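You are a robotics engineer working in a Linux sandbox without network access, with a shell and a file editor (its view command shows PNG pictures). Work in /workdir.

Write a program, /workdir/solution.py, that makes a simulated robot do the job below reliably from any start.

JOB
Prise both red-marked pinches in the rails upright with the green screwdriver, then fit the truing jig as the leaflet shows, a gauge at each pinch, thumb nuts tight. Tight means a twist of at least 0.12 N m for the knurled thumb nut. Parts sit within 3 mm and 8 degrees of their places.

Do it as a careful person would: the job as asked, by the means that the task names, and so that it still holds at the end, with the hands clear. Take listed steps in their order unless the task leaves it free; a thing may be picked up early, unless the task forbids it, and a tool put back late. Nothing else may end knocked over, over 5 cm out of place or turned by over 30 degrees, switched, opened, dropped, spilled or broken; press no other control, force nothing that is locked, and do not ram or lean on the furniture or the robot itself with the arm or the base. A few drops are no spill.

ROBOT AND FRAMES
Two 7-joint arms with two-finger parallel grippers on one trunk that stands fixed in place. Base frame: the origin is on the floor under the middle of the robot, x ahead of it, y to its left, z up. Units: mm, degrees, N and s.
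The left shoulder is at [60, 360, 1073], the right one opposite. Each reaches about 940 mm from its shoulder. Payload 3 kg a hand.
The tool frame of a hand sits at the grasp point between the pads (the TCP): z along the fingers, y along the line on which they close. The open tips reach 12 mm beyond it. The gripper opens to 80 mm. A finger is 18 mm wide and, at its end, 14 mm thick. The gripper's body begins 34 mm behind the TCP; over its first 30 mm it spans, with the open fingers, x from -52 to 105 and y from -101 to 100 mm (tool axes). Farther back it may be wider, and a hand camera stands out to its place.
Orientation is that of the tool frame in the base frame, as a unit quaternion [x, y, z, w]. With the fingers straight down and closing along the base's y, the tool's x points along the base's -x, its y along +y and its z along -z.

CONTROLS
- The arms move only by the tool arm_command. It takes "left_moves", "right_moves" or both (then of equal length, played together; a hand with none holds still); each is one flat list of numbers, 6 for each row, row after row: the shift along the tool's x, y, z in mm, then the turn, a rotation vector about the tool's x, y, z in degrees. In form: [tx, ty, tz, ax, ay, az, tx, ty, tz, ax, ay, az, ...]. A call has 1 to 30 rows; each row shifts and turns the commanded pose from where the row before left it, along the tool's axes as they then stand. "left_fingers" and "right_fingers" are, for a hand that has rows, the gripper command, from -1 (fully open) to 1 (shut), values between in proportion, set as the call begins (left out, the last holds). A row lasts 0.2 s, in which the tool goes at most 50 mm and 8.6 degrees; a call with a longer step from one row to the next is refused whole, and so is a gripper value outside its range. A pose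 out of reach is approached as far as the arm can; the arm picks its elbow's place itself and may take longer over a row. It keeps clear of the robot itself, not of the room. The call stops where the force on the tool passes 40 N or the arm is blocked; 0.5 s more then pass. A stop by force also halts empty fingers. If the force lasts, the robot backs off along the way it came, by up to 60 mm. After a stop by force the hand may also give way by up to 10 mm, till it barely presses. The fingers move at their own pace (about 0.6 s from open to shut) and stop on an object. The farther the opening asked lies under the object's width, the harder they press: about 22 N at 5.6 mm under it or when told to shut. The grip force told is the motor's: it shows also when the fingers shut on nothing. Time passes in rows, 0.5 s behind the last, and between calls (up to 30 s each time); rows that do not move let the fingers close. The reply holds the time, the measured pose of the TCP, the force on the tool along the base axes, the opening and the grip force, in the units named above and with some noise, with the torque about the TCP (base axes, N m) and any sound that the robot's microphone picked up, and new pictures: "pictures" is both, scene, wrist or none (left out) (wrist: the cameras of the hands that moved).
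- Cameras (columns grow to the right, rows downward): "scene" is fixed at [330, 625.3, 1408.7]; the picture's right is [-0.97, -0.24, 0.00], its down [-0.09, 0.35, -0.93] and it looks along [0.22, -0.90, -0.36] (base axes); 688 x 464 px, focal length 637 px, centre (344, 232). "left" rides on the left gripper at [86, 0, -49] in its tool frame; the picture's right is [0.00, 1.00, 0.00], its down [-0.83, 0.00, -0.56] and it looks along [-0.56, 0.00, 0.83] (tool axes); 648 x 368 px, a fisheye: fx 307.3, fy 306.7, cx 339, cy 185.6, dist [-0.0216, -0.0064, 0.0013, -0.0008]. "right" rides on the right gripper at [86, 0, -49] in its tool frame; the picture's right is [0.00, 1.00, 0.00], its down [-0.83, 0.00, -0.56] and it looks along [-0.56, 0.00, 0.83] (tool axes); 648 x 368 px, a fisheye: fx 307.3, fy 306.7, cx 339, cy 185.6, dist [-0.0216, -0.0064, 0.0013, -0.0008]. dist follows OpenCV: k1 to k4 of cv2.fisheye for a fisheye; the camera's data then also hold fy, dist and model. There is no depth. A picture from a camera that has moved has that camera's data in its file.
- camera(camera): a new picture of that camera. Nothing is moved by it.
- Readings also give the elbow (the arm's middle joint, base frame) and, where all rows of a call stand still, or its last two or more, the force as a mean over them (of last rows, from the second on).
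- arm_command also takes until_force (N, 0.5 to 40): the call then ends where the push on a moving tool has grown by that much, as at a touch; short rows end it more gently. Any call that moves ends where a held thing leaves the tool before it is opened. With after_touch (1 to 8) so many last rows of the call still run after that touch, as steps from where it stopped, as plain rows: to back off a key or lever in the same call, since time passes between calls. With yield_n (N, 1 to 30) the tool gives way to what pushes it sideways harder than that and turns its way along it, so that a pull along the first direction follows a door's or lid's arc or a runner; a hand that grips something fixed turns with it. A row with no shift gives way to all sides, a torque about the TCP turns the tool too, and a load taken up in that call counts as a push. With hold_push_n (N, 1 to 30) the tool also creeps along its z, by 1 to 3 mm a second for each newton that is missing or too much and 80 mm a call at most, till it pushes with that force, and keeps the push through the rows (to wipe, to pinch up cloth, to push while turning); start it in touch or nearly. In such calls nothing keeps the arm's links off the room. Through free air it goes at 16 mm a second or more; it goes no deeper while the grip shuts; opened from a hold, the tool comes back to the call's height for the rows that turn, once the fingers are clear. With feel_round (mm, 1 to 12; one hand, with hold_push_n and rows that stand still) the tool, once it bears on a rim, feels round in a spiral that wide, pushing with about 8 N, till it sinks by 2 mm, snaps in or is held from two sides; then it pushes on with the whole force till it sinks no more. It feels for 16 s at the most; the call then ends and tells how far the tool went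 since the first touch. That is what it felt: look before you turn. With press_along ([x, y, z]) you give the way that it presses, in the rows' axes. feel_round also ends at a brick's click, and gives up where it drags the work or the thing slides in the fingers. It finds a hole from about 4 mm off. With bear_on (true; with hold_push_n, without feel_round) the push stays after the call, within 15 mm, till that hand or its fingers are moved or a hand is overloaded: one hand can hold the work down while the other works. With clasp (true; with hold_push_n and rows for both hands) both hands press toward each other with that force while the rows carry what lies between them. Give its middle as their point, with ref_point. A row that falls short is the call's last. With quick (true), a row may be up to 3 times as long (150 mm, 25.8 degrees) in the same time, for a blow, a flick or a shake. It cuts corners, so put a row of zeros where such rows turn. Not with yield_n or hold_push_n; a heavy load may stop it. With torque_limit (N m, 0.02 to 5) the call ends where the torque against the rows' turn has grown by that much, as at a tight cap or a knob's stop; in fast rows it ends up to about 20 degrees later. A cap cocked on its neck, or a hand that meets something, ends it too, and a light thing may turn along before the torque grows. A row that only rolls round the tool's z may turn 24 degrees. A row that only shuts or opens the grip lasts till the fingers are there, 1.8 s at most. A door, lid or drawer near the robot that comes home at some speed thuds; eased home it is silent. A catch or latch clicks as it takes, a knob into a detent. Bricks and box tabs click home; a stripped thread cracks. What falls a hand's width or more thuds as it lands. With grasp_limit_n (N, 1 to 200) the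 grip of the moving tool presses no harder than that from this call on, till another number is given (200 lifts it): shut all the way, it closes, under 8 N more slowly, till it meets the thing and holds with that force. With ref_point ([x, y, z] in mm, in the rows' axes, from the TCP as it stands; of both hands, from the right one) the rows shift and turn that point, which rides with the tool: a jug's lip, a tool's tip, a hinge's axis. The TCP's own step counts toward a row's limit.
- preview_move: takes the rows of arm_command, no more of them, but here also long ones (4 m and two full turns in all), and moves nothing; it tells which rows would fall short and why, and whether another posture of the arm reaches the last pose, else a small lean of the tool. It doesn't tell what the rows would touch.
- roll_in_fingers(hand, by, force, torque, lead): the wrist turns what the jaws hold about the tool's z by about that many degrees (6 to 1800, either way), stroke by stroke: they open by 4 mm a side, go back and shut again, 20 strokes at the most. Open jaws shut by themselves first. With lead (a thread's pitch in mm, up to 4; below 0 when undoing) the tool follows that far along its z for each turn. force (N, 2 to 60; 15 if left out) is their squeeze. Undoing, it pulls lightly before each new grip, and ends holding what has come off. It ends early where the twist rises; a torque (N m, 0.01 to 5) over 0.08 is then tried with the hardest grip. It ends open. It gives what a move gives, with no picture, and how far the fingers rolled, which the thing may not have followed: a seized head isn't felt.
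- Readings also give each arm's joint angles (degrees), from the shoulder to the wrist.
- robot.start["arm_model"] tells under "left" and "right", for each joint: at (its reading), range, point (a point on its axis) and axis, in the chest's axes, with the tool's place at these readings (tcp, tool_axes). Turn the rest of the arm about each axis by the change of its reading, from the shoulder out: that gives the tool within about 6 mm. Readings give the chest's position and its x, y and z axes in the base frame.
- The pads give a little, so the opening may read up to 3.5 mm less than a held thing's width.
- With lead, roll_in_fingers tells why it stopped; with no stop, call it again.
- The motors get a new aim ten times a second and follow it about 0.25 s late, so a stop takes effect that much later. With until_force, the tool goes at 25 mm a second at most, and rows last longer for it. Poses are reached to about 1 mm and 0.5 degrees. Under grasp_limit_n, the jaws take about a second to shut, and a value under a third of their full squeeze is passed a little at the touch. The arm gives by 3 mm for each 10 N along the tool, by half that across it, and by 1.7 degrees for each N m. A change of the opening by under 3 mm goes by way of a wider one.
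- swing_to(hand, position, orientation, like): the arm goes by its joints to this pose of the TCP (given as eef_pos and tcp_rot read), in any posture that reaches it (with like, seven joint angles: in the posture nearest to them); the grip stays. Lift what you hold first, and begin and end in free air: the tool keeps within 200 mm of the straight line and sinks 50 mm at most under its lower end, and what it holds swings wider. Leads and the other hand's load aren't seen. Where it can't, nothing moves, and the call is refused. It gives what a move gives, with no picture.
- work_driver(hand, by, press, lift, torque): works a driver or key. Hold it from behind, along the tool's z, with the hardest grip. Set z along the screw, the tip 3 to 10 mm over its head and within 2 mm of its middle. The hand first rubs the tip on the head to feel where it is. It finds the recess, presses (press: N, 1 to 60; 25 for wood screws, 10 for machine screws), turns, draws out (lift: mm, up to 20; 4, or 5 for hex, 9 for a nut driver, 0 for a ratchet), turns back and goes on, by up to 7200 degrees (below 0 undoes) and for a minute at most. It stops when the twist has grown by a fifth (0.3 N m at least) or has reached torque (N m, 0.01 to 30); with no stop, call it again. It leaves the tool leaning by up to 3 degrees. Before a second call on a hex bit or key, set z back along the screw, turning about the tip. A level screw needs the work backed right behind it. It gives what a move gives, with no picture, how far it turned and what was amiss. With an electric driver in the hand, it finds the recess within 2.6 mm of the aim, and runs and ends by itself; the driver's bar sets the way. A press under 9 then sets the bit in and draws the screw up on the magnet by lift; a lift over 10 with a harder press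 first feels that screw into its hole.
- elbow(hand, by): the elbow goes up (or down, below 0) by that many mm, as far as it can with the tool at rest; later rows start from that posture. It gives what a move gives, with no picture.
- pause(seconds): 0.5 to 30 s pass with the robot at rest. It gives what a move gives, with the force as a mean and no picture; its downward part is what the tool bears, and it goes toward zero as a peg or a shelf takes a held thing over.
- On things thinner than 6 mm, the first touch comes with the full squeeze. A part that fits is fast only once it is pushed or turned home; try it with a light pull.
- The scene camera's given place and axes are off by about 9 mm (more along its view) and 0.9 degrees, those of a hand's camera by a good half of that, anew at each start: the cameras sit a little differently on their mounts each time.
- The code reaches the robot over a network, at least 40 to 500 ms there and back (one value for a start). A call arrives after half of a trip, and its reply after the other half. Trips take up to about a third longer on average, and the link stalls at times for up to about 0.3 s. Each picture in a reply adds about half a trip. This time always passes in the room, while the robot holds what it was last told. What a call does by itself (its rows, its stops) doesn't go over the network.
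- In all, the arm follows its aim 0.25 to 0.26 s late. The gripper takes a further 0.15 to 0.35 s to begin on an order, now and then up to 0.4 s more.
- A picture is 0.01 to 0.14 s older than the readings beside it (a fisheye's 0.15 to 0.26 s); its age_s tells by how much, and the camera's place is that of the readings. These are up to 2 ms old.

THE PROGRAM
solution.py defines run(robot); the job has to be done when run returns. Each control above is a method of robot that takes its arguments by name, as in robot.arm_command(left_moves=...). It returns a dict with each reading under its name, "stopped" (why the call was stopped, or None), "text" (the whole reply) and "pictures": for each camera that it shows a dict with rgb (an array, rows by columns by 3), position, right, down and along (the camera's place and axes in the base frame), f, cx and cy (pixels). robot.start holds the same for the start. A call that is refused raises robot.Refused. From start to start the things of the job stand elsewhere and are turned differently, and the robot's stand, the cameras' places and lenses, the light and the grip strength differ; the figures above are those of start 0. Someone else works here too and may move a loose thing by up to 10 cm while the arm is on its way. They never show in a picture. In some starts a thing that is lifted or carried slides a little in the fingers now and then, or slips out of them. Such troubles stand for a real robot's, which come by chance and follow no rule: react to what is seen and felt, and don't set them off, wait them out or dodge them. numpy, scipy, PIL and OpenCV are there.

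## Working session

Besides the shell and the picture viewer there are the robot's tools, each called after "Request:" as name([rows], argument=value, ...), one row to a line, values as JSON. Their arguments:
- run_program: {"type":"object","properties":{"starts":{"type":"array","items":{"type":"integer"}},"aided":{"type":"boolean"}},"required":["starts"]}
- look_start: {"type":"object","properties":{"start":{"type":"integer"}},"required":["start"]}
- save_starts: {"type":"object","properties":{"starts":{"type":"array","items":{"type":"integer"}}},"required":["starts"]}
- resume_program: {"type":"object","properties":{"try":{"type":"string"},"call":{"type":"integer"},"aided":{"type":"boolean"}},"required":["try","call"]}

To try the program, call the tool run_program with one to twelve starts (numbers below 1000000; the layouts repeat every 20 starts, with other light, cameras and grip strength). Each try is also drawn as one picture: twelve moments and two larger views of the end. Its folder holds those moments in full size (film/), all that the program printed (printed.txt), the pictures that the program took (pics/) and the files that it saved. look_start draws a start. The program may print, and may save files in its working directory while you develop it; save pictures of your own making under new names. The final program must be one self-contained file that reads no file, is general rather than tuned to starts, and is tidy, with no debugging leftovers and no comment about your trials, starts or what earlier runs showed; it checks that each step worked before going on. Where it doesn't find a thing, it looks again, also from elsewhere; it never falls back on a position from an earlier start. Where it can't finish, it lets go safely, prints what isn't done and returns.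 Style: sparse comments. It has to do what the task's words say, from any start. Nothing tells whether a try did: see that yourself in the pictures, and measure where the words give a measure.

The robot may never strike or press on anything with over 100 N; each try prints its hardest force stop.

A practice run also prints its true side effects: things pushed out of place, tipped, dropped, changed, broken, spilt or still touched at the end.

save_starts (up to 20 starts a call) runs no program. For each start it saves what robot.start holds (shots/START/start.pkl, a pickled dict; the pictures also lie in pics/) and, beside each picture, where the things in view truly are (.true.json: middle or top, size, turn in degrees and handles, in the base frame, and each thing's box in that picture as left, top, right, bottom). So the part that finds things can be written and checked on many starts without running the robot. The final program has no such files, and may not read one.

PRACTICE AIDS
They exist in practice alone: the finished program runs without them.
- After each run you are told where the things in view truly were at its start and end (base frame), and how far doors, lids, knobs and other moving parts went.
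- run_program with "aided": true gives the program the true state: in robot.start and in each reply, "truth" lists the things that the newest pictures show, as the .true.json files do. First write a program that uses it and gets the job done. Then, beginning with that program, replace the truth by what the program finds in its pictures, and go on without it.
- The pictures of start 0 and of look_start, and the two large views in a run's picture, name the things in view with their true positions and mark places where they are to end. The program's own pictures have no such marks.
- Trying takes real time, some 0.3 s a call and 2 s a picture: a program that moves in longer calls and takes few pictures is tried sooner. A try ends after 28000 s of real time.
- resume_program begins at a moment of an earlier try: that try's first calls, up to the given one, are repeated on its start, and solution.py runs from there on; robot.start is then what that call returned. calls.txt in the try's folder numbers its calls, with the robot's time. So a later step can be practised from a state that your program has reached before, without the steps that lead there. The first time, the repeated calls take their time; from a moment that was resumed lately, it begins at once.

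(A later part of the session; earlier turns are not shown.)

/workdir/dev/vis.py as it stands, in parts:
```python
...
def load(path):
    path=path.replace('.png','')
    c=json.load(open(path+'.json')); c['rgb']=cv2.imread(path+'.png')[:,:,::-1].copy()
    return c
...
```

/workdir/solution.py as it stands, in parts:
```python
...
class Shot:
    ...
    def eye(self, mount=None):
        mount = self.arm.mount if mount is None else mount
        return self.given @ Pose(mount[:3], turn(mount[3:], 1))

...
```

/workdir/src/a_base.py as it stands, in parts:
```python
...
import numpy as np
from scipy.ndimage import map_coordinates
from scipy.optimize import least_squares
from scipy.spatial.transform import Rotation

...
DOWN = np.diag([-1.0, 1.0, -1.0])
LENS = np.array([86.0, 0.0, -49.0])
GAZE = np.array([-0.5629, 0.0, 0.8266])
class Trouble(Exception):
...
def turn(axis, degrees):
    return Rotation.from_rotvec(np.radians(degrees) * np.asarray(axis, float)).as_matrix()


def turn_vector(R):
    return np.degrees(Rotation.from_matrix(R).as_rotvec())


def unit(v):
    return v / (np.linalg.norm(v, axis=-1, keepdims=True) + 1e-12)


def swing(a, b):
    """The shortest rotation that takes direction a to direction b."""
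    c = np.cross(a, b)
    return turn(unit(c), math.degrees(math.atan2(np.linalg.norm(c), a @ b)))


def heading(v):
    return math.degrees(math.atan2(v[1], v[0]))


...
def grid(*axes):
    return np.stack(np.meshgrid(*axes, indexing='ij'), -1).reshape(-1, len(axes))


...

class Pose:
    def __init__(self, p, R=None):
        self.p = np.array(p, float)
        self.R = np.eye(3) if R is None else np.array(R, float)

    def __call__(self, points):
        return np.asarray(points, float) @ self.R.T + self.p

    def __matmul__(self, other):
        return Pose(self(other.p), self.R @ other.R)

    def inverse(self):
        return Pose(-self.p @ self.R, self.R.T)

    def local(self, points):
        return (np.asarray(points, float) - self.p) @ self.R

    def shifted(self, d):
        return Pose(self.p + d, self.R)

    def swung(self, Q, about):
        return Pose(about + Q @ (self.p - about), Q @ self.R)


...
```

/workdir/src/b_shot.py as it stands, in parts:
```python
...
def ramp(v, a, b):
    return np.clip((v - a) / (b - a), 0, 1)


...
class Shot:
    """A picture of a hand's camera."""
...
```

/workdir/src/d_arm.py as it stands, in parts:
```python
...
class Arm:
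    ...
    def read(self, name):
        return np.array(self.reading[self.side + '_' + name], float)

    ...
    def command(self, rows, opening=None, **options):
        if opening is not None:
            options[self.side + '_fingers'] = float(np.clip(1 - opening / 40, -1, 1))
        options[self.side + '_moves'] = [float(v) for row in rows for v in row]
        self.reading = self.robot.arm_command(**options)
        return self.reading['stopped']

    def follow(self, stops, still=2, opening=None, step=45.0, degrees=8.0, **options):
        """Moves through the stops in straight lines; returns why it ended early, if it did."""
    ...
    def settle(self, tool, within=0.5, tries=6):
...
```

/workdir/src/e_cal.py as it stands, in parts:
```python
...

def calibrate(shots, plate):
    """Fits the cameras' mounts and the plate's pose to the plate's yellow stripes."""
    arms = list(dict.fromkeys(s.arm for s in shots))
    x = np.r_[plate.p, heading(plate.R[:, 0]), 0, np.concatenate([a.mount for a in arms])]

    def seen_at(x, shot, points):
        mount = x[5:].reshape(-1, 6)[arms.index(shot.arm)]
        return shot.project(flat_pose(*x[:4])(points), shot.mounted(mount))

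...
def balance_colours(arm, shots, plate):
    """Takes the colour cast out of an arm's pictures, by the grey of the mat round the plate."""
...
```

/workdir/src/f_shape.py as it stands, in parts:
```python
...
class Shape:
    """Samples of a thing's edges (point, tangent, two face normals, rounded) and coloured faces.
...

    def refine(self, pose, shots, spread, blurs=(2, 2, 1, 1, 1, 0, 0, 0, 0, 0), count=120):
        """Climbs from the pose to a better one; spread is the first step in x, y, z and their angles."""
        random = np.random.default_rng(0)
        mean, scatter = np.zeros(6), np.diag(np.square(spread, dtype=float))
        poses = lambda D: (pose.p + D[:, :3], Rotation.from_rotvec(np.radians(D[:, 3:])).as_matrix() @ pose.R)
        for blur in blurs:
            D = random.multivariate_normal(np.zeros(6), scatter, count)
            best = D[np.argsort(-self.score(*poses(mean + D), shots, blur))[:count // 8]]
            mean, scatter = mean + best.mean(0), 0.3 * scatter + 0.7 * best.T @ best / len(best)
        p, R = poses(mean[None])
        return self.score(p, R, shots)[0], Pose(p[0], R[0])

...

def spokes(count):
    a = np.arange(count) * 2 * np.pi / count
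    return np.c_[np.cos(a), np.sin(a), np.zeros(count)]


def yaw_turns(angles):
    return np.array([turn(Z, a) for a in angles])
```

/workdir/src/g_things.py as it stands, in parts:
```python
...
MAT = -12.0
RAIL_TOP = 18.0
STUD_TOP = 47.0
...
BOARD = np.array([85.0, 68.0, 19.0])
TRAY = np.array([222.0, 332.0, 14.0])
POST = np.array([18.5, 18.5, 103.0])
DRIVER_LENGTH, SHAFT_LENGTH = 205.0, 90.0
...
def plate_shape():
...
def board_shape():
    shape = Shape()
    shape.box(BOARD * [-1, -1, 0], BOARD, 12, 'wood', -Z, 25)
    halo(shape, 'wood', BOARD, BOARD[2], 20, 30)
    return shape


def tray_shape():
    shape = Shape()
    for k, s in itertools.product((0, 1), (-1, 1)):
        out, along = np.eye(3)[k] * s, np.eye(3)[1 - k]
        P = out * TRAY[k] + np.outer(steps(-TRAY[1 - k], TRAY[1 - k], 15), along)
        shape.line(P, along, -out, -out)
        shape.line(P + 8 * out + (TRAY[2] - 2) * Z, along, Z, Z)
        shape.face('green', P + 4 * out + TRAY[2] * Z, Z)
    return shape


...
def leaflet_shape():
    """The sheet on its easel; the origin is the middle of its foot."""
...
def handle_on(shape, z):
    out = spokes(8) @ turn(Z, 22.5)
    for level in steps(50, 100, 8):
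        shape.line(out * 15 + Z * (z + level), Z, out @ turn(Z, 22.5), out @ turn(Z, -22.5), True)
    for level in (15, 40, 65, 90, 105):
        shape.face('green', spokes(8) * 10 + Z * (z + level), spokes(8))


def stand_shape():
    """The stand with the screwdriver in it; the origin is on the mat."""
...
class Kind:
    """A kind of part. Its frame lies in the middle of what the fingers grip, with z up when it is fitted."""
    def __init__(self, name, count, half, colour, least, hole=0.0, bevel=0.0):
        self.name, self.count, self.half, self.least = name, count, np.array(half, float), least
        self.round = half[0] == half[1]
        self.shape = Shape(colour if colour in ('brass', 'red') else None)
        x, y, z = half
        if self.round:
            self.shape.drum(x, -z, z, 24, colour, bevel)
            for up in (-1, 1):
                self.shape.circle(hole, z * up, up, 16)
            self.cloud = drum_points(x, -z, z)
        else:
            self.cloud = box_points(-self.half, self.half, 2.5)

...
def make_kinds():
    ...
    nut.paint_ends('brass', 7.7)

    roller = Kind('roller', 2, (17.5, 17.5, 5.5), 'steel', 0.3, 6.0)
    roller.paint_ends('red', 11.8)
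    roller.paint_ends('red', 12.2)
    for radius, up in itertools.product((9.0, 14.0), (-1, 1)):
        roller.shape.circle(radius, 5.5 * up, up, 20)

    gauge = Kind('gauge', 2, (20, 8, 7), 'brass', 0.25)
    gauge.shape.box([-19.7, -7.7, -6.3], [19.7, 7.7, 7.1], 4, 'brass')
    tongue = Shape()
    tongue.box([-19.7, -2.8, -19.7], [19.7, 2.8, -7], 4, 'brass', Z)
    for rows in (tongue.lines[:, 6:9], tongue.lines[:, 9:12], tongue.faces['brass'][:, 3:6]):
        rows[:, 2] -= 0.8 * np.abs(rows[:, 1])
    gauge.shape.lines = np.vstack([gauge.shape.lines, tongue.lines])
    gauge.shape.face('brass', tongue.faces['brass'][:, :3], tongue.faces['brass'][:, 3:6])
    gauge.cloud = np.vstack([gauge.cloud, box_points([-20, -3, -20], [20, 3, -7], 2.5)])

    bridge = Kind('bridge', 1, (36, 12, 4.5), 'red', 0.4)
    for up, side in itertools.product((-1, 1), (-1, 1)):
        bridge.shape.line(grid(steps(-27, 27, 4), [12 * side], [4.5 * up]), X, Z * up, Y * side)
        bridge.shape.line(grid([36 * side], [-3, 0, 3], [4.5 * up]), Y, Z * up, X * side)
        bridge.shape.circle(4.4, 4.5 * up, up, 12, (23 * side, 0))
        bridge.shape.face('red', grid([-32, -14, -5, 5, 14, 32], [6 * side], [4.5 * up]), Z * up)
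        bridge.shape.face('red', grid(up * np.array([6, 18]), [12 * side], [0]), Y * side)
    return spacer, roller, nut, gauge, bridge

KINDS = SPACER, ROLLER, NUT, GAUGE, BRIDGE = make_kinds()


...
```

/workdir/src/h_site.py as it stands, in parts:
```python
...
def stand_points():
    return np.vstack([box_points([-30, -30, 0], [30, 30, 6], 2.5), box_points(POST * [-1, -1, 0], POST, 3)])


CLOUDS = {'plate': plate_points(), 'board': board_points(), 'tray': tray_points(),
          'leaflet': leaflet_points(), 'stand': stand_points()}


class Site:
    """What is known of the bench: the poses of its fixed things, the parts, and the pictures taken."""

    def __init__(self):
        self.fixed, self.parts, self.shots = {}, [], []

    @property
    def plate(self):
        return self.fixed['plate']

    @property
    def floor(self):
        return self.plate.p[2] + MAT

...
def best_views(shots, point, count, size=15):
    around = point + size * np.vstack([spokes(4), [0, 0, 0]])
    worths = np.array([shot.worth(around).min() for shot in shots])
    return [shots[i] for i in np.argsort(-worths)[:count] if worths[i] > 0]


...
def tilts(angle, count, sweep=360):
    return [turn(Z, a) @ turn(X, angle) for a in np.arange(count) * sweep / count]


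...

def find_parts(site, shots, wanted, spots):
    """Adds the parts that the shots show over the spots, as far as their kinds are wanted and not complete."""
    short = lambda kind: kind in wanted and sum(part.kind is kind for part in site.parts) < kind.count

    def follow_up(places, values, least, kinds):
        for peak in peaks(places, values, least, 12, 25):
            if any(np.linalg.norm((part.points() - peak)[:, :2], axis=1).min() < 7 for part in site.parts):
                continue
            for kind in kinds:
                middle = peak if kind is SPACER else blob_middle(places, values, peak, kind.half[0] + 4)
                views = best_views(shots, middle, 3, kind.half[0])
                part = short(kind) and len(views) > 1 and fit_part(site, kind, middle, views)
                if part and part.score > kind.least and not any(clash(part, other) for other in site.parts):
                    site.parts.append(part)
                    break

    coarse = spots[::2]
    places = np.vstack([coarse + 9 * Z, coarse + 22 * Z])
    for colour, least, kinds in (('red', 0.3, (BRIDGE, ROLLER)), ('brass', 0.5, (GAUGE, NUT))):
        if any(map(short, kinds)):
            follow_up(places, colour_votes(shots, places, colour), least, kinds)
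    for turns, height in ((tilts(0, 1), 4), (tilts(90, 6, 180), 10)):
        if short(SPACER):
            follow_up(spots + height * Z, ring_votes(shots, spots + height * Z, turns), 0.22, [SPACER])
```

```bash
cd /workdir; tail -n +43 runs/009_start2/printed.txt | cut -c1-200 | grep -v '^left go' | tail -32; echo; tail -22 runs/011_start4/printed.txt | cut -c1-420; python3 -c "
import pickle;d=pickle.load(open('shots/0/start.pkl','rb'));print(d.keys());print(d['arm_model']['left'])"
```

```text
   TRUE far pinched rail [592.0, -185.0, 982.0] None None 18.0
   TRUE near pinched rail [586.0, -15.0, 982.0] None None 0.3
 [ 582.7 -185.4 1179.8] tilt [  0.1 -40.6] F [-0.1, -0.1, -1.9] T [0.02, 0.02, 0.01] o 27.5 []
   TRUE green flat screwdriver [582.0, -185.0, 1103.0] 150.0 90 None
   TRUE far pinched rail [592.0, -185.0, 982.0] None None 18.0
   TRUE near pinched rail [586.0, -15.0, 982.0] None None 0.3
   TRUE green flat screwdriver [620.0, 123.0, 1172.0] -169.0 90 None
in [ 622.2  122.6 1247.3] tilt [40.4  0.2] F [-0.6, 0.9, 0.7] T [-0.03, -0.06, 0.01] o 27.5 ["stopped in row 2 (left hand): the force on the tool changed by as much as was asked; the commanded pose no
grip 40 40.4 0.0 [-1.0, 0.0, 0.7] [-0.03, 0.0, 0.01]
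 [ 573.5  124.5 1307.7] tilt [40.4  0.2] F [0.1, -1.1, 0.1] T [0.01, 0.05, 0.0] o 40.4 []
   TRUE green flat screwdriver [753.0, 161.0, 974.0] -171.0 90 None
table [501.4 149.7 972.2] tilt [0.2 0. ] F [0.1, -0.6, -0.6] T [0.02, 0.02, 0.01] o 0.2 ["stopped in row 17 (left hand): the force on the tool changed by as much as was asked; the commanded pose now l
Traceback (most recent call last):
  File "solution.py", line 123, in run
    b.rel(h,[0,0,-120],30,until_force=3,tag='table tilt %d'%t)
    ~~~~~^^^^^^^^^^^^^^^^^^^^^^^^^^^^^^^^^^^^^^^^^^^^^^^^^^^^^
  File "solution.py", line 60, in rel
    if rot is None: return s.raw(h,[list(R.T@d/n)+[0,0,0]]*n+[[0]*6]*still,**kw)
                           ~~~~~^^^^^^^^^^^^^^^^^^^^^^^^^^^^^^^^^^^^^^^^^^^^^^^^
  File "solution.py", line 52, in raw
    s.last=s.r.arm_command(**{h+'_moves':[float(x) for r in rows for x in r]},**kw)
           ~~~~~~~~~~~~~~~^^^^^^^^^^^^^^^^^^^^^^^^^^^^^^^^^^^^^^^^^^^^^^^^^^^^^^^^^
Refused: moves must be a list of 6 to 180 entries

lift [ 526.2 -280.1 1073.8] tilt [-0.   0.2] F [0.4, -0.5, -0.8] T [0.02, -0.03, 0.02] o 21.2 ['stops so far: 14, the hardest at 50 N']
fine 2 [ 0.2 -0.  -0.4]
down [ 565.    -0.2 1034.7] tilt [-0.5  0.1] F [0.0, 0.3, -0.1] T [-0.01, 0.0, 0.0] o 21.2 ['stops so far: 14, the hardest at 50 N', 'stopped in row 7 (right hand): touch']
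   expected 1022.8
   TRUE knurled thumb nut [568.0, -135.0, 979.0] -165.0 0 None
   TRUE knurled thumb nut [566.0, 0.0, 1027.0] -89.0 0 None
feel [ 562.1    0.1 1031. ] tilt [-0.3  0.2] F [0.7, 0.2, 1.1] T [0.0, -0.08, 0.03] o 21.2 ['the right tool went since the first touch: [-3.2, 0.1, -3.8]', 'stops so far: 14, the hardest at 50 N', 'stopped in row 10 (right hand): it sank and bears again, or is held from two sides; the commanded pose is now the measured one']
   TRUE knurled thumb nut [568.0, -135.0, 979.0] -165.0 0 None
   TRUE knurled thumb nut [563.0, 0.0, 1024.0] -89.0 0 None
roll [ 562.8    0.1 1028.1] tilt [0.5 0.4] F [1.0, 0.1, -0.3] T [-0.02, 0.01, -0.01] o 34.4 ['stops so far: 14, the hardest at 50 N', 'fingers rolled: 960.0', 'strokes: 6']
   TRUE knurled thumb nut [568.0, -135.0, 979.0] -165.0 0 None
   TRUE knurled thumb nut [563.0, 0.0, 1020.0] 32.0 0 None
roll [ 562.7    0.5 1025.9] tilt [ 0.8 -0.6] F [-0.5, -0.1, -0.6] T [0.03, 0.01, 0.02] o 34.2 ['stops so far: 14, the hardest at 50 N', 'fingers rolled: 900.0', 'strokes: 6']
   TRUE knurled thumb nut [568.0, -135.0, 979.0] -165.0 0 None
   TRUE knurled thumb nut [563.0, 0.0, 1017.0] -137.0 0 None
roll [ 562.9    0.  1024.2] tilt [ 0.2 -0.2] F [-0.2, 0.2, -0.1] T [0.01, 0.0, 0.0] o 33.1 ['stops so far: 14, the hardest at 50 N', 'fingers rolled: 555.0', 'strokes: 6', 'stopped: the twist at the wrist rose to the torque asked for']
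   TRUE knurled thumb nut [568.0, -135.0, 979.0] -165.0 0 None
   TRUE knurled thumb nut [563.0, 0.0, 1016.0] -89.0 0 None
grip 30 29.8 0.1 [0.0, 0.4, 0.2] [0.0, 0.02, 0.03]
 [ 561.6    0.2 1075.6] tilt [ 0.2 -0.2] F [-0.3, -0.3, -0.2] T [0.02, -0.03, -0.01] o 29.8 ['stops so far: 14, the hardest at 50 N']
   TRUE knurled thumb nut [568.0, -135.0, 979.0] -165.0 0 None
   TRUE knurled thumb nut [563.0, 0.0, 1016.0] -89.0 0 None
dict_keys(['stopped', 'text', 'time_s', 'left_eef_pos', 'left_tcp_rot', 'left_contact_force', 'left_wrist_torque', 'left_opening', 'left_finger_force', 'left_joint angles', 'left_elbow', 'right_eef_pos', 'right_tcp_rot', 'right_contact_force', 'right_wrist_torque', 'right_opening', 'right_finger_force', 'right_joint angles', 'right_elbow', 'chest position', 'chest axes', 'pictures', 'arm_model'])
{'at': [25.21, -9.97, 6.75, 97.89, 1.17, 92.01, 31.89], 'range': [[-164.0, 164.0], [-99.0, 99.0], [-164.0, 164.0], [6.0, 174.0], [-164.0, 164.0], [-33.0, 179.0], [-209.0, 119.0]], 'point': [[60.0, 360.0, 0.0], [60.0, 360.0, 0.0], [10.5, 383.3, 311.2], [79.4, 340.2, 325.4], [401.8, 137.5, 421.3], [401.8, 137.5, 421.3], [476.5, 91.0, 314.3]], 'axis': [[0.0, 0.0, -1.0], [0.426, 0.9047, 0.0], [0.1567, -0.0738, -0.9849], [0.5277, 0.8492, 0.0203], [-0.8484, 0.5281, -0.0351], [0.5285, 0.849, 0.0], [-0.0001, 0.0001, 1.0]], 'slides': [False, False, False, False, False, False, False], 'tcp': [476.5, 90.9, 214.3], 'tool_axes': [[-1.0, 0.0003, -0.0001], [0.0003, 1.0, -0.0001], [0.0001, -0.0001, -1.0]]}
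```

```bash
cd /workdir; cat src/a_base.py src/b_shot.py src/c_space.py src/d_arm.py > solution.py; cat >> solution.py <<'E'

def run(robot):
    np.set_printoptions(suppress=True,precision=1)
    a=Arm(robot,'left'); r=Arm(robot,'right'); o=np.array([590,0,960.])
    r.follow([Pose([330,-430,1300],DOWN)])
    def touch(tag,x,y,z0,R,depth):
        a.follow([Pose(o+[x,y,z0],R)],opening=0); a.settle(Pose(o+[x,y,z0],R),1,2)
        s=a.follow([Pose(o+[x,y,z0-depth],R)],until_force=3,step=4,still=0)
        t=a.tool
        a.command([np.zeros(6)]*5,hold_push_n=6,press_along=list(-t.R[2]))
        F=a.read('contact_force')+[0,0,.6]; T=a.read('wrist_torque')
        print(tag,(t.p-o).round(1),bool(s),'arm',(np.cross(F,T)/(F@F)*1000).round(),F)
        a.follow([Pose(o+[x,y,z0],R)])
    a.follow([Pose(o+[-146,60,250],DOWN)])
    touch('rim',-146,60,45,DOWN,30)
    a.follow([Pose(o+[-146,60,100],DOWN),Pose(o+[0,45,100],turn(Z,-90)@DOWN)])
    touch('rail',0,45,60,turn(Z,-90)@DOWN,30)
    a.follow([Pose(o+[0,45,120],turn(Z,-90)@DOWN),Pose(o+[-60,100,120],DOWN)])
    for t in(-20,-30,-40):
        a.follow([Pose(o+[-60,130,100],turn(Y,t)@DOWN)])
        touch('down%d'%t,-22,168,70,turn(Y,t)@DOWN,62)
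    a.follow([Pose(o+[-130,130,150],DOWN),Pose(o+[-130,130,300],DOWN),Pose(o+[-130,130,300],turn(Z,-175)@DOWN),Pose(o+[-130,100,110],turn(Z,-180)@turn(Y,40)@DOWN)])
    for t in(40,50,60,70):
        R=turn(Z,-180)@turn(Y,t)@DOWN
        touch('up%d'%t,-45,165,70,R,62)
    a.follow([Pose(o+[-130,100,150],R)])
E
```

```text
(no output)
```

Request:
run_program(starts=[0], aided=true)

```text
start 0: the program ran to its end; ended at 97 s after 49 calls; force stops 1, the hardest at 40 N; side effects: none; picture: runs/014_start0/film.png
truly, at the start (base frame, mm): groove gauge middle [630.0, -203.0, 979.0], turned -90.0 degrees; groove gauge middle [630.0, -273.0, 979.0], turned -90.0 degrees; spacer middle [507.0, -335.0, 964.0], turned -8.0 degrees; spacer middle [622.0, -327.0, 964.0], turned -18.0 degrees; ball roller middle [564.0, -50.0, 979.0], turned -6.0 degrees; ball roller middle [552.0, -149.0, 973.0], turned -148.0 degrees; spacer middle [624.0, -61.0, 976.0], turned -53.0 degrees; spacer middle [492.0, -183.0, 983.0], turned 177.0 degrees; roller bridge middle [500.0, 1.0, 964.0], turned 147.0 degrees; knurled thumb nut middle [470.0, -235.0, 971.0], turned -50.0 degrees; knurled thumb nut middle [547.0, -338.0, 967.0], turned -14.0 degrees; green flat screwdriver middle [620.0, 225.0, 1070.0], turned 47.0 degrees; near pinched rail middle [588.0, 85.0, 982.0], turned to 18.0 degrees (shut -2.0, open 24.0); far pinched rail middle [592.0, -85.0, 982.0], turned to 18.0 degrees (shut -2.0, open 24.0); jig parts board middle [568.0, -238.0, 972.0], turned -90.0 degrees; jig leaflet middle [785.0, -20.0, 1093.0], turned -90.0 degrees
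truly, at the end (base frame, mm): groove gauge middle [630.0, -203.0, 979.0], turned -90.0 degrees; groove gauge middle [630.0, -273.0, 979.0], turned -90.0 degrees; spacer middle [507.0, -335.0, 964.0], turned -8.0 degrees; spacer middle [622.0, -327.0, 964.0], turned -18.0 degrees; ball roller middle [564.0, -50.0, 979.0], turned -6.0 degrees; ball roller middle [552.0, -149.0, 973.0], turned -148.0 degrees; spacer middle [624.0, -61.0, 976.0], turned -53.0 degrees; spacer middle [492.0, -183.0, 983.0], turned 177.0 degrees; roller bridge middle [500.0, 1.0, 964.0], turned 147.0 degrees; knurled thumb nut middle [470.0, -235.0, 971.0], turned -50.0 degrees; knurled thumb nut middle [547.0, -338.0, 967.0], turned -14.0 degrees; near pinched rail middle [588.0, 85.0, 982.0], turned to 18.0 degrees (shut -2.0, open 24.0); green flat screwdriver middle [620.0, 225.0, 1070.0], turned 47.0 degrees; far pinched rail middle [592.0, -85.0, 982.0], turned to 18.0 degrees (shut -2.0, open 24.0); top tool cabinet drawer middle [571.0, -20.0, 872.0], slid to 0.0 (shut 0.0, open 375.0); jig leaflet middle [785.0, -20.0, 1093.0], turned -90.0 degrees
truly, parts that move: near pinched rail turns from -2 (shut) to 24 (open) degrees: 18 at the start, 18 to 18 on the way, 18 at the end; far pinched rail turns from -2 (shut) to 24 (open) degrees: 18 at the start, 18 to 18 on the way, 18 at the end; top tool cabinet drawer slides from 0 (shut) to 375 (open) mm: 0 at the start, 0 to 0 on the way, 0 at the end; second tool cabinet drawer slides from 0 (shut) to 375 (open) mm: 0 at the start, 0 to 0 on the way, 0 at the end
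rim [-147.9   60.7   22.4] True arm [-5.  8. -3.] [-1.6  1.8  7.7]
rail [ 0.8 44.9 41.5] True arm [ -7. -11.  -2.] [-1.1 -0.6  6.1]
down-20 [-21.4 168.5  14.6] True arm [ 0. -1.  0.] [-1.5  1.4  6. ]
down-30 [-22.7 166.6  15.2] True arm [-1. 11. -1.] [-2.   0.3  6.7]
down-40 [-21.1 170.6  28.8] True arm [-103.   13.   24.] [ 1.5 -0.5  6.6]
up40 [-44.5 166.8  15.3] True arm [ 2. -2.  0.] [0.  0.8 4.8]
up50 [-45.5 164.   14.7] True arm [7. 7. 0.] [-0.5  0.4  5.5]
up60 [-46.1 166.4  22.2] True arm [-59. -15.   6.] [0.6 0.1 5.9]
up70 [-44.6 164.4  33.1] True arm [-59.   9.   2.] [0.5 1.6 6.3]
```

```bash
cd /workdir; cat > src/c_space.py <<'E'


# ---------------------------------------------------------------- free space

def box_points(low, high, step):
    P = grid(*[steps(a, b, step) for a, b in zip(low, high)])
    return P[((P == low) | (P == high)).any(1)]


def drum_points(radius, low, high, step=2.5):
    return np.vstack([spokes(int(2 * np.pi * r / step) + 4) * r + Z * z for z in steps(low, high, step)
                      for r in (steps(radius, 1, step) if z in (low, high) else [radius])])


def box_distance(P, low, high):
    q = np.maximum(low - P, P - high)
    return np.linalg.norm(np.maximum(q, 0), axis=-1) + np.minimum(q.max(-1), 0)


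# The hand as boxes in the tool frame; a finger's y counts from its pad.
FINGER = np.array([([-9, 0, -6], [9, 14, 12]), ([-10, 0, -16], [10, 20, -6]), ([-10.5, 0, -36], [10.5, 27, -16])])
BODY = np.array([([-33, -101, -100], [33, 101, -34]), ([-52, -45, -100], [33, 45, -45]),
                 ([33, -12, -100], [75, 12, -45]), ([62, -20, -75], [84, 20, -35]), ([62, -20, -75], [97, 20, -44]),
                 ([62, -20, -75], [105, 20, -55]), ([-50, -55, -270], [55, 55, -100])], float)
CORNERS = grid([0, 1], [0, 1], [0, 1])


def finger_boxes(opening, closed=None):
    """The room that the fingers sweep between the two openings."""
    boxes = FINGER + np.outer([opening if closed is None else closed, opening], Y) / 2
    return np.vstack([boxes, np.sort(boxes * [1, -1, 1], axis=1)])


class Space:
    """Points on the obstacles, over a floor."""

    def __init__(self, points, floor):
        self.points, self.floor = points, floor

    def within(self, low, high):
        P = self.points
        for k in (2, 1, 0):
            P = P[(P[:, k] > low[k]) & (P[:, k] < high[k])]
        return Space(P, self.floor)

    def gap(self, pose, boxes, limit):
        """How far the boxes, set at the pose, stay from everything, up to the limit."""
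        ends = pose(boxes[:, CORNERS, [0, 1, 2]].reshape(-1, 3))
        P = pose.local(self.within(ends.min(0) - limit, ends.max(0) + limit).points)
        return min(ends[:, 2].min() - self.floor, *[box_distance(P, *box).min(initial=limit) for box in boxes])

    def finger_gap(self, tool, boxes):
        """Like gap, but the tips may come nearer to what is under them than to what is beside them."""
        below = self.gap(tool, boxes, 6)
        return min(4 * below, self.gap(tool.shifted(4 * Z), boxes, 6)) if below > 0 else below

    def line_gap(self, a, b, limit):
        P = self.within(np.minimum(a, b) - limit, np.maximum(a, b) + limit).points - a
        along = np.clip(P @ (b - a) / ((b - a) @ (b - a)), 0, 1)
        return np.linalg.norm(P - np.outer(along, b - a), axis=1).min(initial=limit)
E
python3 - <<'E'
p='/workdir/src/f_shape.py'; s=open(p).read()
a=s.index('def spokes'); b=s.index('def yaw_turns')
s=s[:a]+s[b:]
s=s.replace('''        """Climbs from the pose to a better one; spread is the first step in x, y, z and their angles."""''','''        """Climbs from the pose to a better one; spread is the first step along and about each of the axes."""''')
s=s.replace("blurs=(2, 2, 1, 1, 1, 0, 0, 0, 0, 0), count=120):","blurs=(2, 2, 1, 1, 1, 0, 0, 0, 0, 0), count=120, axes=np.eye(3)):")
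s=s.replace("        poses = lambda D: (pose.p + D[:, :3], Rotation.from_rotvec(np.radians(D[:, 3:])).as_matrix() @ pose.R)",
"        poses = lambda D: (pose.p + D[:, :3] @ axes.T, turn(D[:, 3:] @ axes.T, 1) @ pose.R)")
open(p,'w').write(s)
p='/workdir/src/a_base.py'; s=open(p).read()
s=s.replace("class Pose:",'''def spokes(count):
    a = np.arange(count) * 2 * np.pi / count
    return np.c_[np.cos(a), np.sin(a), np.zeros(count)]


class Pose:''')
s=s.replace("from scipy.ndimage import map_coordinates\n","").replace("from scipy.spatial.transform","from scipy.spatial import cKDTree\nfrom scipy.spatial.transform")
s+='''

def hand_turn(yaw, pitch=0.0):
    """Fingers down; at yaw 0 the camera is on the robot's side, and pitch lifts it."""
    return turn(Z, yaw) @ turn(Y, pitch) @ DOWN
'''
open(p,'w').write(s)
p='/workdir/src/g_things.py'; s=open(p).read()
s=s.replace("RAIL_TOP = 18.0","RAIL_TOP = 17.5").replace("TRAY = np.array([222.0, 332.0, 14.0])","TRAY = np.array([222.0, 332.0, 10.5])").replace("(TRAY[2] - 2) * Z","TRAY[2] * Z")
s=s.replace("(20, 8, 7), 'brass', 0.25)","(20, 8, 7), 'brass', 0.17)")
s=s.replace("        self.round = half[0] == half[1]\n","        self.round, self.boxes = half[0] == half[1], np.array([[-self.half, self.half]])\n")
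s=s.replace("    gauge.cloud = np.vstack([gauge.cloud, box_points([-20, -3, -20], [20, 3, -7], 2.5)])\n","    gauge.boxes = np.vstack([gauge.boxes, [([-20, -3, -20], [20, 3, -7])]])\n    gauge.cloud = np.vstack([box_points(*box, 2.5) for box in gauge.boxes])\n")
s=s.replace("KINDS = SPACER, ROLLER, NUT, GAUGE, BRIDGE = make_kinds()\n",'''def make_driver():
    """The screwdriver's frame lies at its tip, with z up the shaft and x across the blade."""
    driver = Kind('screwdriver', 1, (15, 15, DRIVER_LENGTH / 2), 'green', 0.1)
    driver.boxes = np.array([([-4, -4, 0], [4, 4, SHAFT_LENGTH]), ([-14, -14, SHAFT_LENGTH], [14, 14, DRIVER_LENGTH])])
    driver.cloud = np.vstack([box_points(*box, 3) for box in driver.boxes])
    driver.shape, out = Shape(), spokes(24)
    for z in steps(28, SHAFT_LENGTH - 5, 5):
        driver.shape.line(out * 3.5 + Z * z, Z, out @ turn(Z, 7.5), out @ turn(Z, -7.5), True)
    for x, y in grid([-1, 1], [-1, 1]):
        z = steps(1, 19, 2)
        edge = np.c_[np.full(len(z), 4 * x), y * (0.5 + z * 2.5 / 22), z]
        driver.shape.line(edge, unit(edge[1] - edge[0]), X * x, Y * y, True)
    driver.shape.line(grid([-2.5, 0, 2.5], [0], [0]), X, Y, -Y)
    handle_on(driver.shape, SHAFT_LENGTH)
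    return driver


KINDS = SPACER, ROLLER, NUT, GAUGE, BRIDGE = make_kinds()
DRIVER = make_driver()
''')
open(p,'w').write(s)
p='/workdir/src/h_site.py'; s=open(p).read()
s=s.replace("'stand': stand_points()}","'stand': stand_points(), 'driver': DRIVER.cloud}")
s=s.replace("self.fixed, self.parts, self.shots = {}, [], []","self.fixed, self.parts = {}, []").replace("the poses of its fixed things, the parts, and the pictures taken","the poses of its fixed things, and the parts")
s=s.replace('''def find_parts(site, shots, wanted, spots):''','''def find_parts(site, shots, wanted, spots, on_edge=False):''')
s=s.replace("    for turns, height in ((tilts(0, 1), 4), (tilts(90, 6, 180), 10)):","    for turns, height in [(tilts(0, 1), 4)] + [(tilts(90, 6, 180), 10)] * on_edge:")
open(p,'w').write(s)
E
cat > src/d_arm.py <<'E'


# ---------------------------------------------------------------- arms

STILL = np.zeros(6)


class Arm:
    """One arm. Its load is the Part that it holds, with the pose in the tool frame."""

    def __init__(self, robot, side):
        self.robot, self.side = robot, side
        self.sign = 1 if side == 'left' else -1
        self.reading = robot.start
        self.shoulder = np.array(robot.start['arm_model'][side]['point'][0]) + robot.start['chest position']
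        self.mount, self.balance = np.zeros(6), np.ones(3, np.float32)
        self.rest = Pose(self.shoulder + [270, 70 * self.sign, 227], DOWN)
        self.load = None

    def read(self, name):
        return np.array(self.reading[self.side + '_' + name], float)

    @property
    def tool(self):
        return Pose(self.read('eef_pos'), Rotation.from_quat(self.read('tcp_rot')).as_matrix())

    @property
    def opening(self):
        return float(self.read('opening'))

    @property
    def held(self):
        return self.tool @ self.load.pose

    def holding_at(self, pose):
        return pose @ self.load.pose.inverse()

    def split(self, tool):
        """A pose as place, lean and yaw, the yaw wound as the last joint allows; and that joint's middle yaw."""
        lean = swing(-Z, tool.R[:, 2])
        yaw = heading(-(lean.T @ tool.R)[:, 0])
        middle = heading(tool.p - 207 * tool.R[:, 2] - self.shoulder) - 45 * self.sign
        return np.r_[tool.p, turn_vector(lean), middle + (yaw - middle + 180) % 360 - 180], middle

    def strain(self, tool):
        """Near 0 for an easy pose, over 1 for one that the arm can hardly take."""
        state, middle = self.split(tool)
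        wrist = tool.local(self.shoulder) + 207 * Z
        reach = math.hypot(math.hypot(*wrist[:2]) - 88, wrist[2])
        return max((reach - 560) / 140, (330 - reach) / 110, (abs(state[6] - middle) - 105) / 45, 0)

    def effort(self, tool):
        """What it costs to go to the pose and to be there."""
        way = self.split(tool)[0] - self.split(self.tool)[0]
        return np.linalg.norm(way[:3]) / 300 + np.linalg.norm(way[3:]) / 120 + 3 * self.strain(tool) ** 2

    def forearm(self, tool):
        """About where the wrist and the middle of the forearm would be."""
        wrist = tool(88 * unit(tool.local(self.shoulder) * [1, 1, 0]) - 207 * Z)
        line = 0.56 * (self.shoulder - wrist)
        up = unit(np.cross(line, np.cross(Z, line))) * math.sqrt(max(0.0, 393 ** 2 - line @ line))
        return wrist, wrist + 0.6 * (line + up)

    def gap(self, space, tool, limit, opening=None):
        """How far the hand, its load and the forearm would stay from everything."""
        boxes = np.vstack([BODY, finger_boxes(self.opening if opening is None else opening)])
        gap = min(space.gap(tool, boxes, limit), space.line_gap(*self.forearm(tool), 60 + limit) - 60)
        return min(gap, space.gap(tool @ self.load.pose, self.load.kind.boxes, limit)) if self.load else gap

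    def points(self):
        hand = [self.tool(box_points(*box, 15)) for box in np.vstack([BODY, finger_boxes(self.opening)])]
        ball = 55 * unit(box_points([-1, -1, -1], [1, 1, 1], 0.7))
        forearm = [p + ball for p in np.linspace(self.forearm(self.tool)[0], self.read('elbow'), 8)]
        return np.vstack(hand + forearm + ([self.held(self.load.kind.cloud)] if self.load else []))

    def between(self, a, b, step=45.0, degrees=8.0):
        u, v = self.split(a)[0], self.split(b)[0]
        d = v - u
        n = math.ceil(max(np.linalg.norm(d[:3]) / step, 1.05 * np.linalg.norm(d[3:]) / degrees, 1e-3))
        states = [u + d * (i + 1) / n for i in range(n)]
        return [Pose(s[:3], turn(s[3:6], 1) @ turn(Z, s[6]) @ DOWN) for s in states]

    def through(self, stops, **pace):
        return [p for a, b in zip([self.tool] + stops, stops) for p in self.between(a, b, **pace)]

    def rows(self, poses):
        return [np.r_[a.local(b.p), turn_vector(a.R.T @ b.R)] for a, b in zip([self.tool] + poses, poses)]

    def command(self, rows, **options):
        options[self.side + '_moves'] = [float(v) for row in rows for v in row]
        self.reading = self.robot.arm_command(**options)
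        return self.reading['stopped']

    def follow(self, stops, still=2, step=45.0, degrees=8.0, **options):
        """Moves through the stops in straight lines, dwelling at corners; returns why it ended early, if it did."""
        poses = self.through([stop for stop in stops for _ in range(2)][:-1], step=step, degrees=degrees)
        while len(poses) + still > 30:
            count = min(30, len(poses) - 1)
            if self.command(self.rows(poses[:count]), **options):
                return self.reading['stopped']
            poses = self.between(self.tool, poses[count], step, degrees) + poses[count + 1:]
        return self.command(self.rows(poses) + [STILL] * still, **options)

    def settle(self, tool, within=0.6, tries=5):
        """Goes to a nearby pose, and corrects until it is there."""
        for _ in range(tries):
            miss, twist = self.tool.p - tool.p, np.linalg.norm(turn_vector(self.tool.R.T @ tool.R))
            if max(np.hypot(*miss[:2]), abs(miss[2]) / 2, twist) < within or self.follow([tool], step=12, degrees=4):
                return

    def probe(self, tool, force=4):
        """Goes gently toward the pose; tells whether it touched something on the way."""
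        return bool(self.follow([tool], still=1, step=4, until_force=force))

    def press(self, force, direction, rows=(STILL,) * 6, **options):
        return self.command(rows, hold_push_n=force, press_along=[float(v) for v in direction @ self.tool.R], **options)

    def grip(self, opening):
        self.command([STILL] * 5, **{self.side + '_fingers': float(np.clip(1 - opening / 40, -1, 1))})
        return self.opening

    def reaches(self, stops):
        rows = self.rows(self.through(stops, step=150, degrees=30)[:30])
        reply = self.robot.preview_move(**{self.side + '_moves': [float(v) for row in rows for v in row]})
        return not any('would fall short' in key for key in reply)

    def shoot(self):
        return Shot(self.robot.camera(camera=self.side)['pictures'][self.side], self)
E
cat > src/i_bench.py <<'E'


# ---------------------------------------------------------------- getting about and looking

# For the left arm: the point on the plate to aim at, the hand's yaw, pitch and roll, and the distance.
CALIBRATION_VIEWS = [(30, 80, 30, -10, 0, 200), (-60, 120, 0, 10, -25, 260), (-60, -80, -60, -10, -25, 230),
                     (-60, 0, -150, -20, 0, 200), (-30, 120, -150, 45, 0, 230), (-60, -120, -200, 34, 25, 230)]


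def view_turn(ray, yaw):
    """The hand's turn at this yaw that has the camera look against the ray, if there is one."""
    forward, aside, up = ray @ turn(Z, yaw)
    pitch = 26 + math.degrees(math.atan2(forward, up))
    return hand_turn(yaw, min(pitch, 40)) if abs(aside) < 0.55 and -55 < pitch < 57 else None


class Bench(Site):
    def __init__(self, robot):
        super().__init__()
        self.arms = self.left, self.right = Arm(robot, 'left'), Arm(robot, 'right')
        self.surveyed = False

    def other(self, arm):
        return self.right if arm is self.left else self.left

    def space(self, arm=None, without=None):
        """The obstacles, with the hand that isn't the given arm's. Till the survey is over, all stay well above."""
        points = [self.points(without)] + ([self.other(arm).points()] if arm else [])
        return Space(np.vstack(points), self.floor + (0 if self.surveyed else 45))

    def routes(self, arm, goal):
        """Clear ways to the goal: straight up, across, perhaps nearer to the robot, and straight down."""
        space, ends = self.space(arm), (arm.tool, goal)
        lowest, farthest = min(end.p[2] for end in ends), max(end.p[0] for end in ends)
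        for rise, pull in sorted(grid([0, 30, 60, 100, 150, 210, 280, 340], [0, 90, 180]), key=sum):
            raised = [end.shifted(Z * max(0, lowest + rise - end.p[2])) for end in ends]
            stops = [raised[0], *[end.shifted(X * min(0, farthest - pull - end.p[0])) for end in raised], raised[1]]
            path = [pose for a, b in zip(stops, stops[1:]) for pose in arm.between(a, b, 20, 8)]
            if all(arm.strain(pose) < 1.15 and arm.gap(space, pose, 14) >= 14 for pose in path[::-1]):
                yield [b for a, b in zip([ends[0]] + stops, stops + [goal]) if not np.allclose(a([X, Y]), b([X, Y]))]

    def go(self, arm, goal):
        for stops in itertools.islice(self.routes(arm, goal), 5):
            if not stops or arm.reaches(stops):
                stopped = stops and arm.follow(stops, still=3, step=30 if arm.load else 45)
                note('go', arm.side, len(stops), stopped) if stopped else None
                return not stopped and np.linalg.norm(arm.tool.p - goal.p) < 12
        note('no route', arm.side, goal.p - self.plate.p, arm.strain(goal))
        return False

    def park(self, arm):
        if np.linalg.norm(arm.tool.p - arm.rest.p) > 20 and not self.go(arm, arm.rest):
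            arm.follow([arm.tool.shifted(Z * max(0, arm.rest.p[2] - arm.tool.p[2])), arm.rest], step=20)

    def use(self, arm):
        self.park(self.other(arm))
        return arm

    def nearer_arm(self, point):
        return min(self.arms, key=lambda arm: np.linalg.norm(point - arm.shoulder))

    def look(self, arm, point, taken=(), slants=(28,), distances=(150, 200), without=None):
        """A picture of the point, from another side than those taken, or None."""
        space, blockers, now = self.space(arm), self.space(arm, without), arm.split(arm.tool)[0][6]
        options = []
        for rank, slant in enumerate(slants):
            for ray in [turn(Z, a) @ turn(Y, slant) @ Z for a in range(0, 360, 30 if slant else 360)]:
                cost = rank + 6 * (1 - blockers.line_gap(point + 20 * ray, point + distances[0] * ray, 14) / 14)
                cost += sum(6 * ramp(unit(shot.eye.p - point) @ ray, 0.65, 0.95) for shot in taken)
                for yaw, distance in grid(now + np.arange(-180, 180, 30), distances):
                    R = view_turn(ray, yaw)
                    if R is not None:
                        tool = Pose(point + distance * ray - R @ LENS, R)
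                        options.append((cost + distance / 50 + arm.effort(tool), tool))
        tools = (tool for _, tool in sorted(options, key=lambda option: option[0]))
        free = (tool for tool in tools if arm.strain(tool) < 0.95 and arm.gap(space, tool, 15, 80) >= 15)
        for tool in itertools.islice(free, 6):
            if self.go(arm, tool):
                return arm.shoot()

    def looks(self, arm, point, count, taken=(), **how):
        shots = list(taken)
        for _ in range(count):
            shots += filter(None, [self.look(arm, point, shots, **how)])
        return shots

    def overview(self):
        """Finds the plate, the leaflet and the stand roughly, from high above."""
        for x, y, pitch in ((370, 0, 15), (400, 120, 0), (300, -120, 25)):
            shots = []
            for arm, side in ((self.right, -260), (self.left, 130)):
                self.other(arm).follow([self.other(arm).rest] if arm is self.left or y else [self.left.tool])
                arm.follow([Pose([arm.shoulder[0] + x, side + y, arm.rest.p[2]], hand_turn(0, pitch))], still=3)
                shots.append(arm.shoot())
            places = grid(steps(300, 750, 15), steps(-300, 250, 15), arm.rest.p[2] - steps(250, 410, 40))
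            scores = [self.locate('plate', places, yaw_turns(steps(-30, 30, 15)), shots, 15)]
            on_mat = lambda xs, ys: self.plate(grid(xs, ys, [MAT]))
            turns = self.plate.R @ yaw_turns(steps(-20, 20, 5))
            scores.append(self.locate('leaflet', on_mat(steps(50, 230, 8), steps(-150, 150, 12)), turns, shots))
            scores.append(self.locate('stand', on_mat(steps(-140, 300, 8), steps(-350, 320, 8)), turns[4:5], shots))
            note('overview', np.round(scores, 2), self.plate.p)
            if min(scores) > -0.15:
                self.fixed['driver'] = self.fixed['stand'] @ STOWED
                return shots
        raise Trouble('the plate, the leaflet and the screwdriver were not all found')

    def locate(self, name, places, turns, shots, height_doubt=0):
        score, self.fixed[name] = SHAPES[name].search(places, turns, shots, [6, 6, height_doubt, 0, 0, 4])
        return score

    def relocate(self, name, shots, doubt):
        pose = Pose([*self.fixed[name].p[:2], self.floor], self.fixed[name].R)
        score, self.fixed[name] = SHAPES[name].refine(pose, shots, [doubt, doubt, 0, 0, 0, doubt / 3])
        return score

    def calibrate(self, arm, shots):
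        """Adds views of the plate to the shots, and fits the plate and the cameras to them."""
        for attempt in range(3):
            for x, y, yaw, pitch, roll, distance in CALIBRATION_VIEWS:
                R = turn(Z, (yaw + 15 * attempt) * arm.sign) @ turn(X, roll * arm.sign) @ hand_turn(0, pitch)
                tool = Pose(self.plate([x, y * arm.sign, 0]) - R @ (GAZE * distance + LENS), R)
                if arm.gap(self.space(arm), tool, 20) >= 20 and self.go(arm, tool):
                    shots.append(arm.shoot())
            stripes, good = calibrate([shot for shot in shots if shot.arm is arm or shot.arm.mount.any()], self.plate)
            note('calibrate', arm.side, good, stripes.p, heading(stripes.R[:, 0]), arm.mount)
            if good:
                self.fixed['plate'] = stripes.shifted(-0.8 * Z)
                return balance_colours(arm, shots, self.plate)
        raise Trouble('the %s camera could not be calibrated on the plate' % arm.side)

    def sweep(self, arms, spots, **how):
        """Pictures from above of all the spots that are nearer to one of these arms."""
        shots = []
        for arm in arms:
            left = [spot for spot in spots if self.nearer_arm(spot - 60 * Y) is arm]
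            while left:
                spot = left.pop(np.argmin(np.linalg.norm(np.array(left) - arm.tool.p, axis=1)))
                shots += self.looks(self.use(arm), spot, 1, **{'slants': (0, 20), 'distances': (210, 260), **how})
        return shots

    def survey(self):
        """Finds the fixed things exactly, and the parts."""
        shots = self.overview()
        self.calibrate(self.left, shots)
        on_mat = lambda xs, ys: self.plate(grid(xs, ys, [MAT]))
        self.locate('tray', on_mat(steps(0, 160, 5), steps(-100, 60, 5)), self.plate.R[None], shots[1:])
        self.locate('board', on_mat(steps(-80, 220, 10), steps(-300, 250, 10)),
                    self.plate.R @ yaw_turns(steps(-20, 20, 10)), shots[:2])
        views = self.looks(self.left, self.fixed['stand'](110 * Z), 3, slants=(40,), distances=(230, 280))
        scores = [self.relocate('stand', views, 5), self.relocate('leaflet', shots[1:], 5)]
        self.fixed['driver'] = self.fixed['stand'] @ STOWED
        shots += self.sweep([self.left], self.spots(125, 40))
        self.calibrate(self.use(self.right), shots)
        shots += self.sweep([self.right], self.spots(125, 40))
        scores += [self.relocate('stand', views, 1), self.relocate('leaflet', shots, 2), self.relocate('tray', shots, 3),
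                   self.relocate('board', best_views(shots, self.fixed['board'].p, 5, 70), 5)]
        self.fixed['driver'], self.surveyed = self.fixed['stand'] @ STOWED, True
        note('fixed', np.round(scores, 2), {n: (self.plate.local(p.p), round(heading(p.R[:, 0]), 1)) for n, p in self.fixed.items()})
        find_parts(self, shots, KINDS, self.spots(2.2))
        report(self, shots)

    def search(self, kind, around):
        """Looks for a missing part: first round where it was, then everywhere."""
        count = len(self.parts)
        for radius, slant in ((0, 25), (130, 0), (1000, 0), (1000, 25)):
            spots, aims = self.spots(2.2), self.spots(90 if radius < 200 else 110, 30)
            near = lambda P, limit: P[np.linalg.norm((P - around)[:, :2], axis=1) < limit]
            if radius:
                shots = self.sweep(self.arms, near(aims, radius), slants=(slant, 20))
            else:
                shots = self.looks(self.use(self.nearer_arm(around - 60 * Y)), around, 3, distances=(210, 260))
            find_parts(self, shots, [kind], near(spots, radius + 110), radius > 0)
            note('search', kind.name, radius, len(shots), [(self.plate.local(p.pose.p), round(p.score, 2)) for p in self.parts[count:]])
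            if len(self.parts) > count:
                return
        raise Trouble('a %s was not found' % kind.name)
E
python3 - <<'E'
p='/workdir/src/h_site.py'; s=open(p).read()
s=s.replace("\n\nclass Site:","SHAPES = {'plate': plate_shape(), 'board': board_shape(), 'tray': tray_shape(),\n          'leaflet': leaflet_shape(), 'stand': stand_shape()}\nSTOWED = Pose([0, 0, 8])\n\n\nclass Site:",1)
open(p,'w').write(s)
E
grep -n "SHAPES" -B3 -A4 src/h_site.py | head -30
```

```text
34-
35-CLOUDS = {'plate': plate_points(), 'board': board_points(), 'tray': tray_points(),
36-          'leaflet': leaflet_points(), 'stand': stand_points(), 'driver': DRIVER.cloud}
37:SHAPES = {'plate': plate_shape(), 'board': board_shape(), 'tray': tray_shape(),
38-          'leaflet': leaflet_shape(), 'stand': stand_shape()}
39-STOWED = Pose([0, 0, 8])
40-
41-
```

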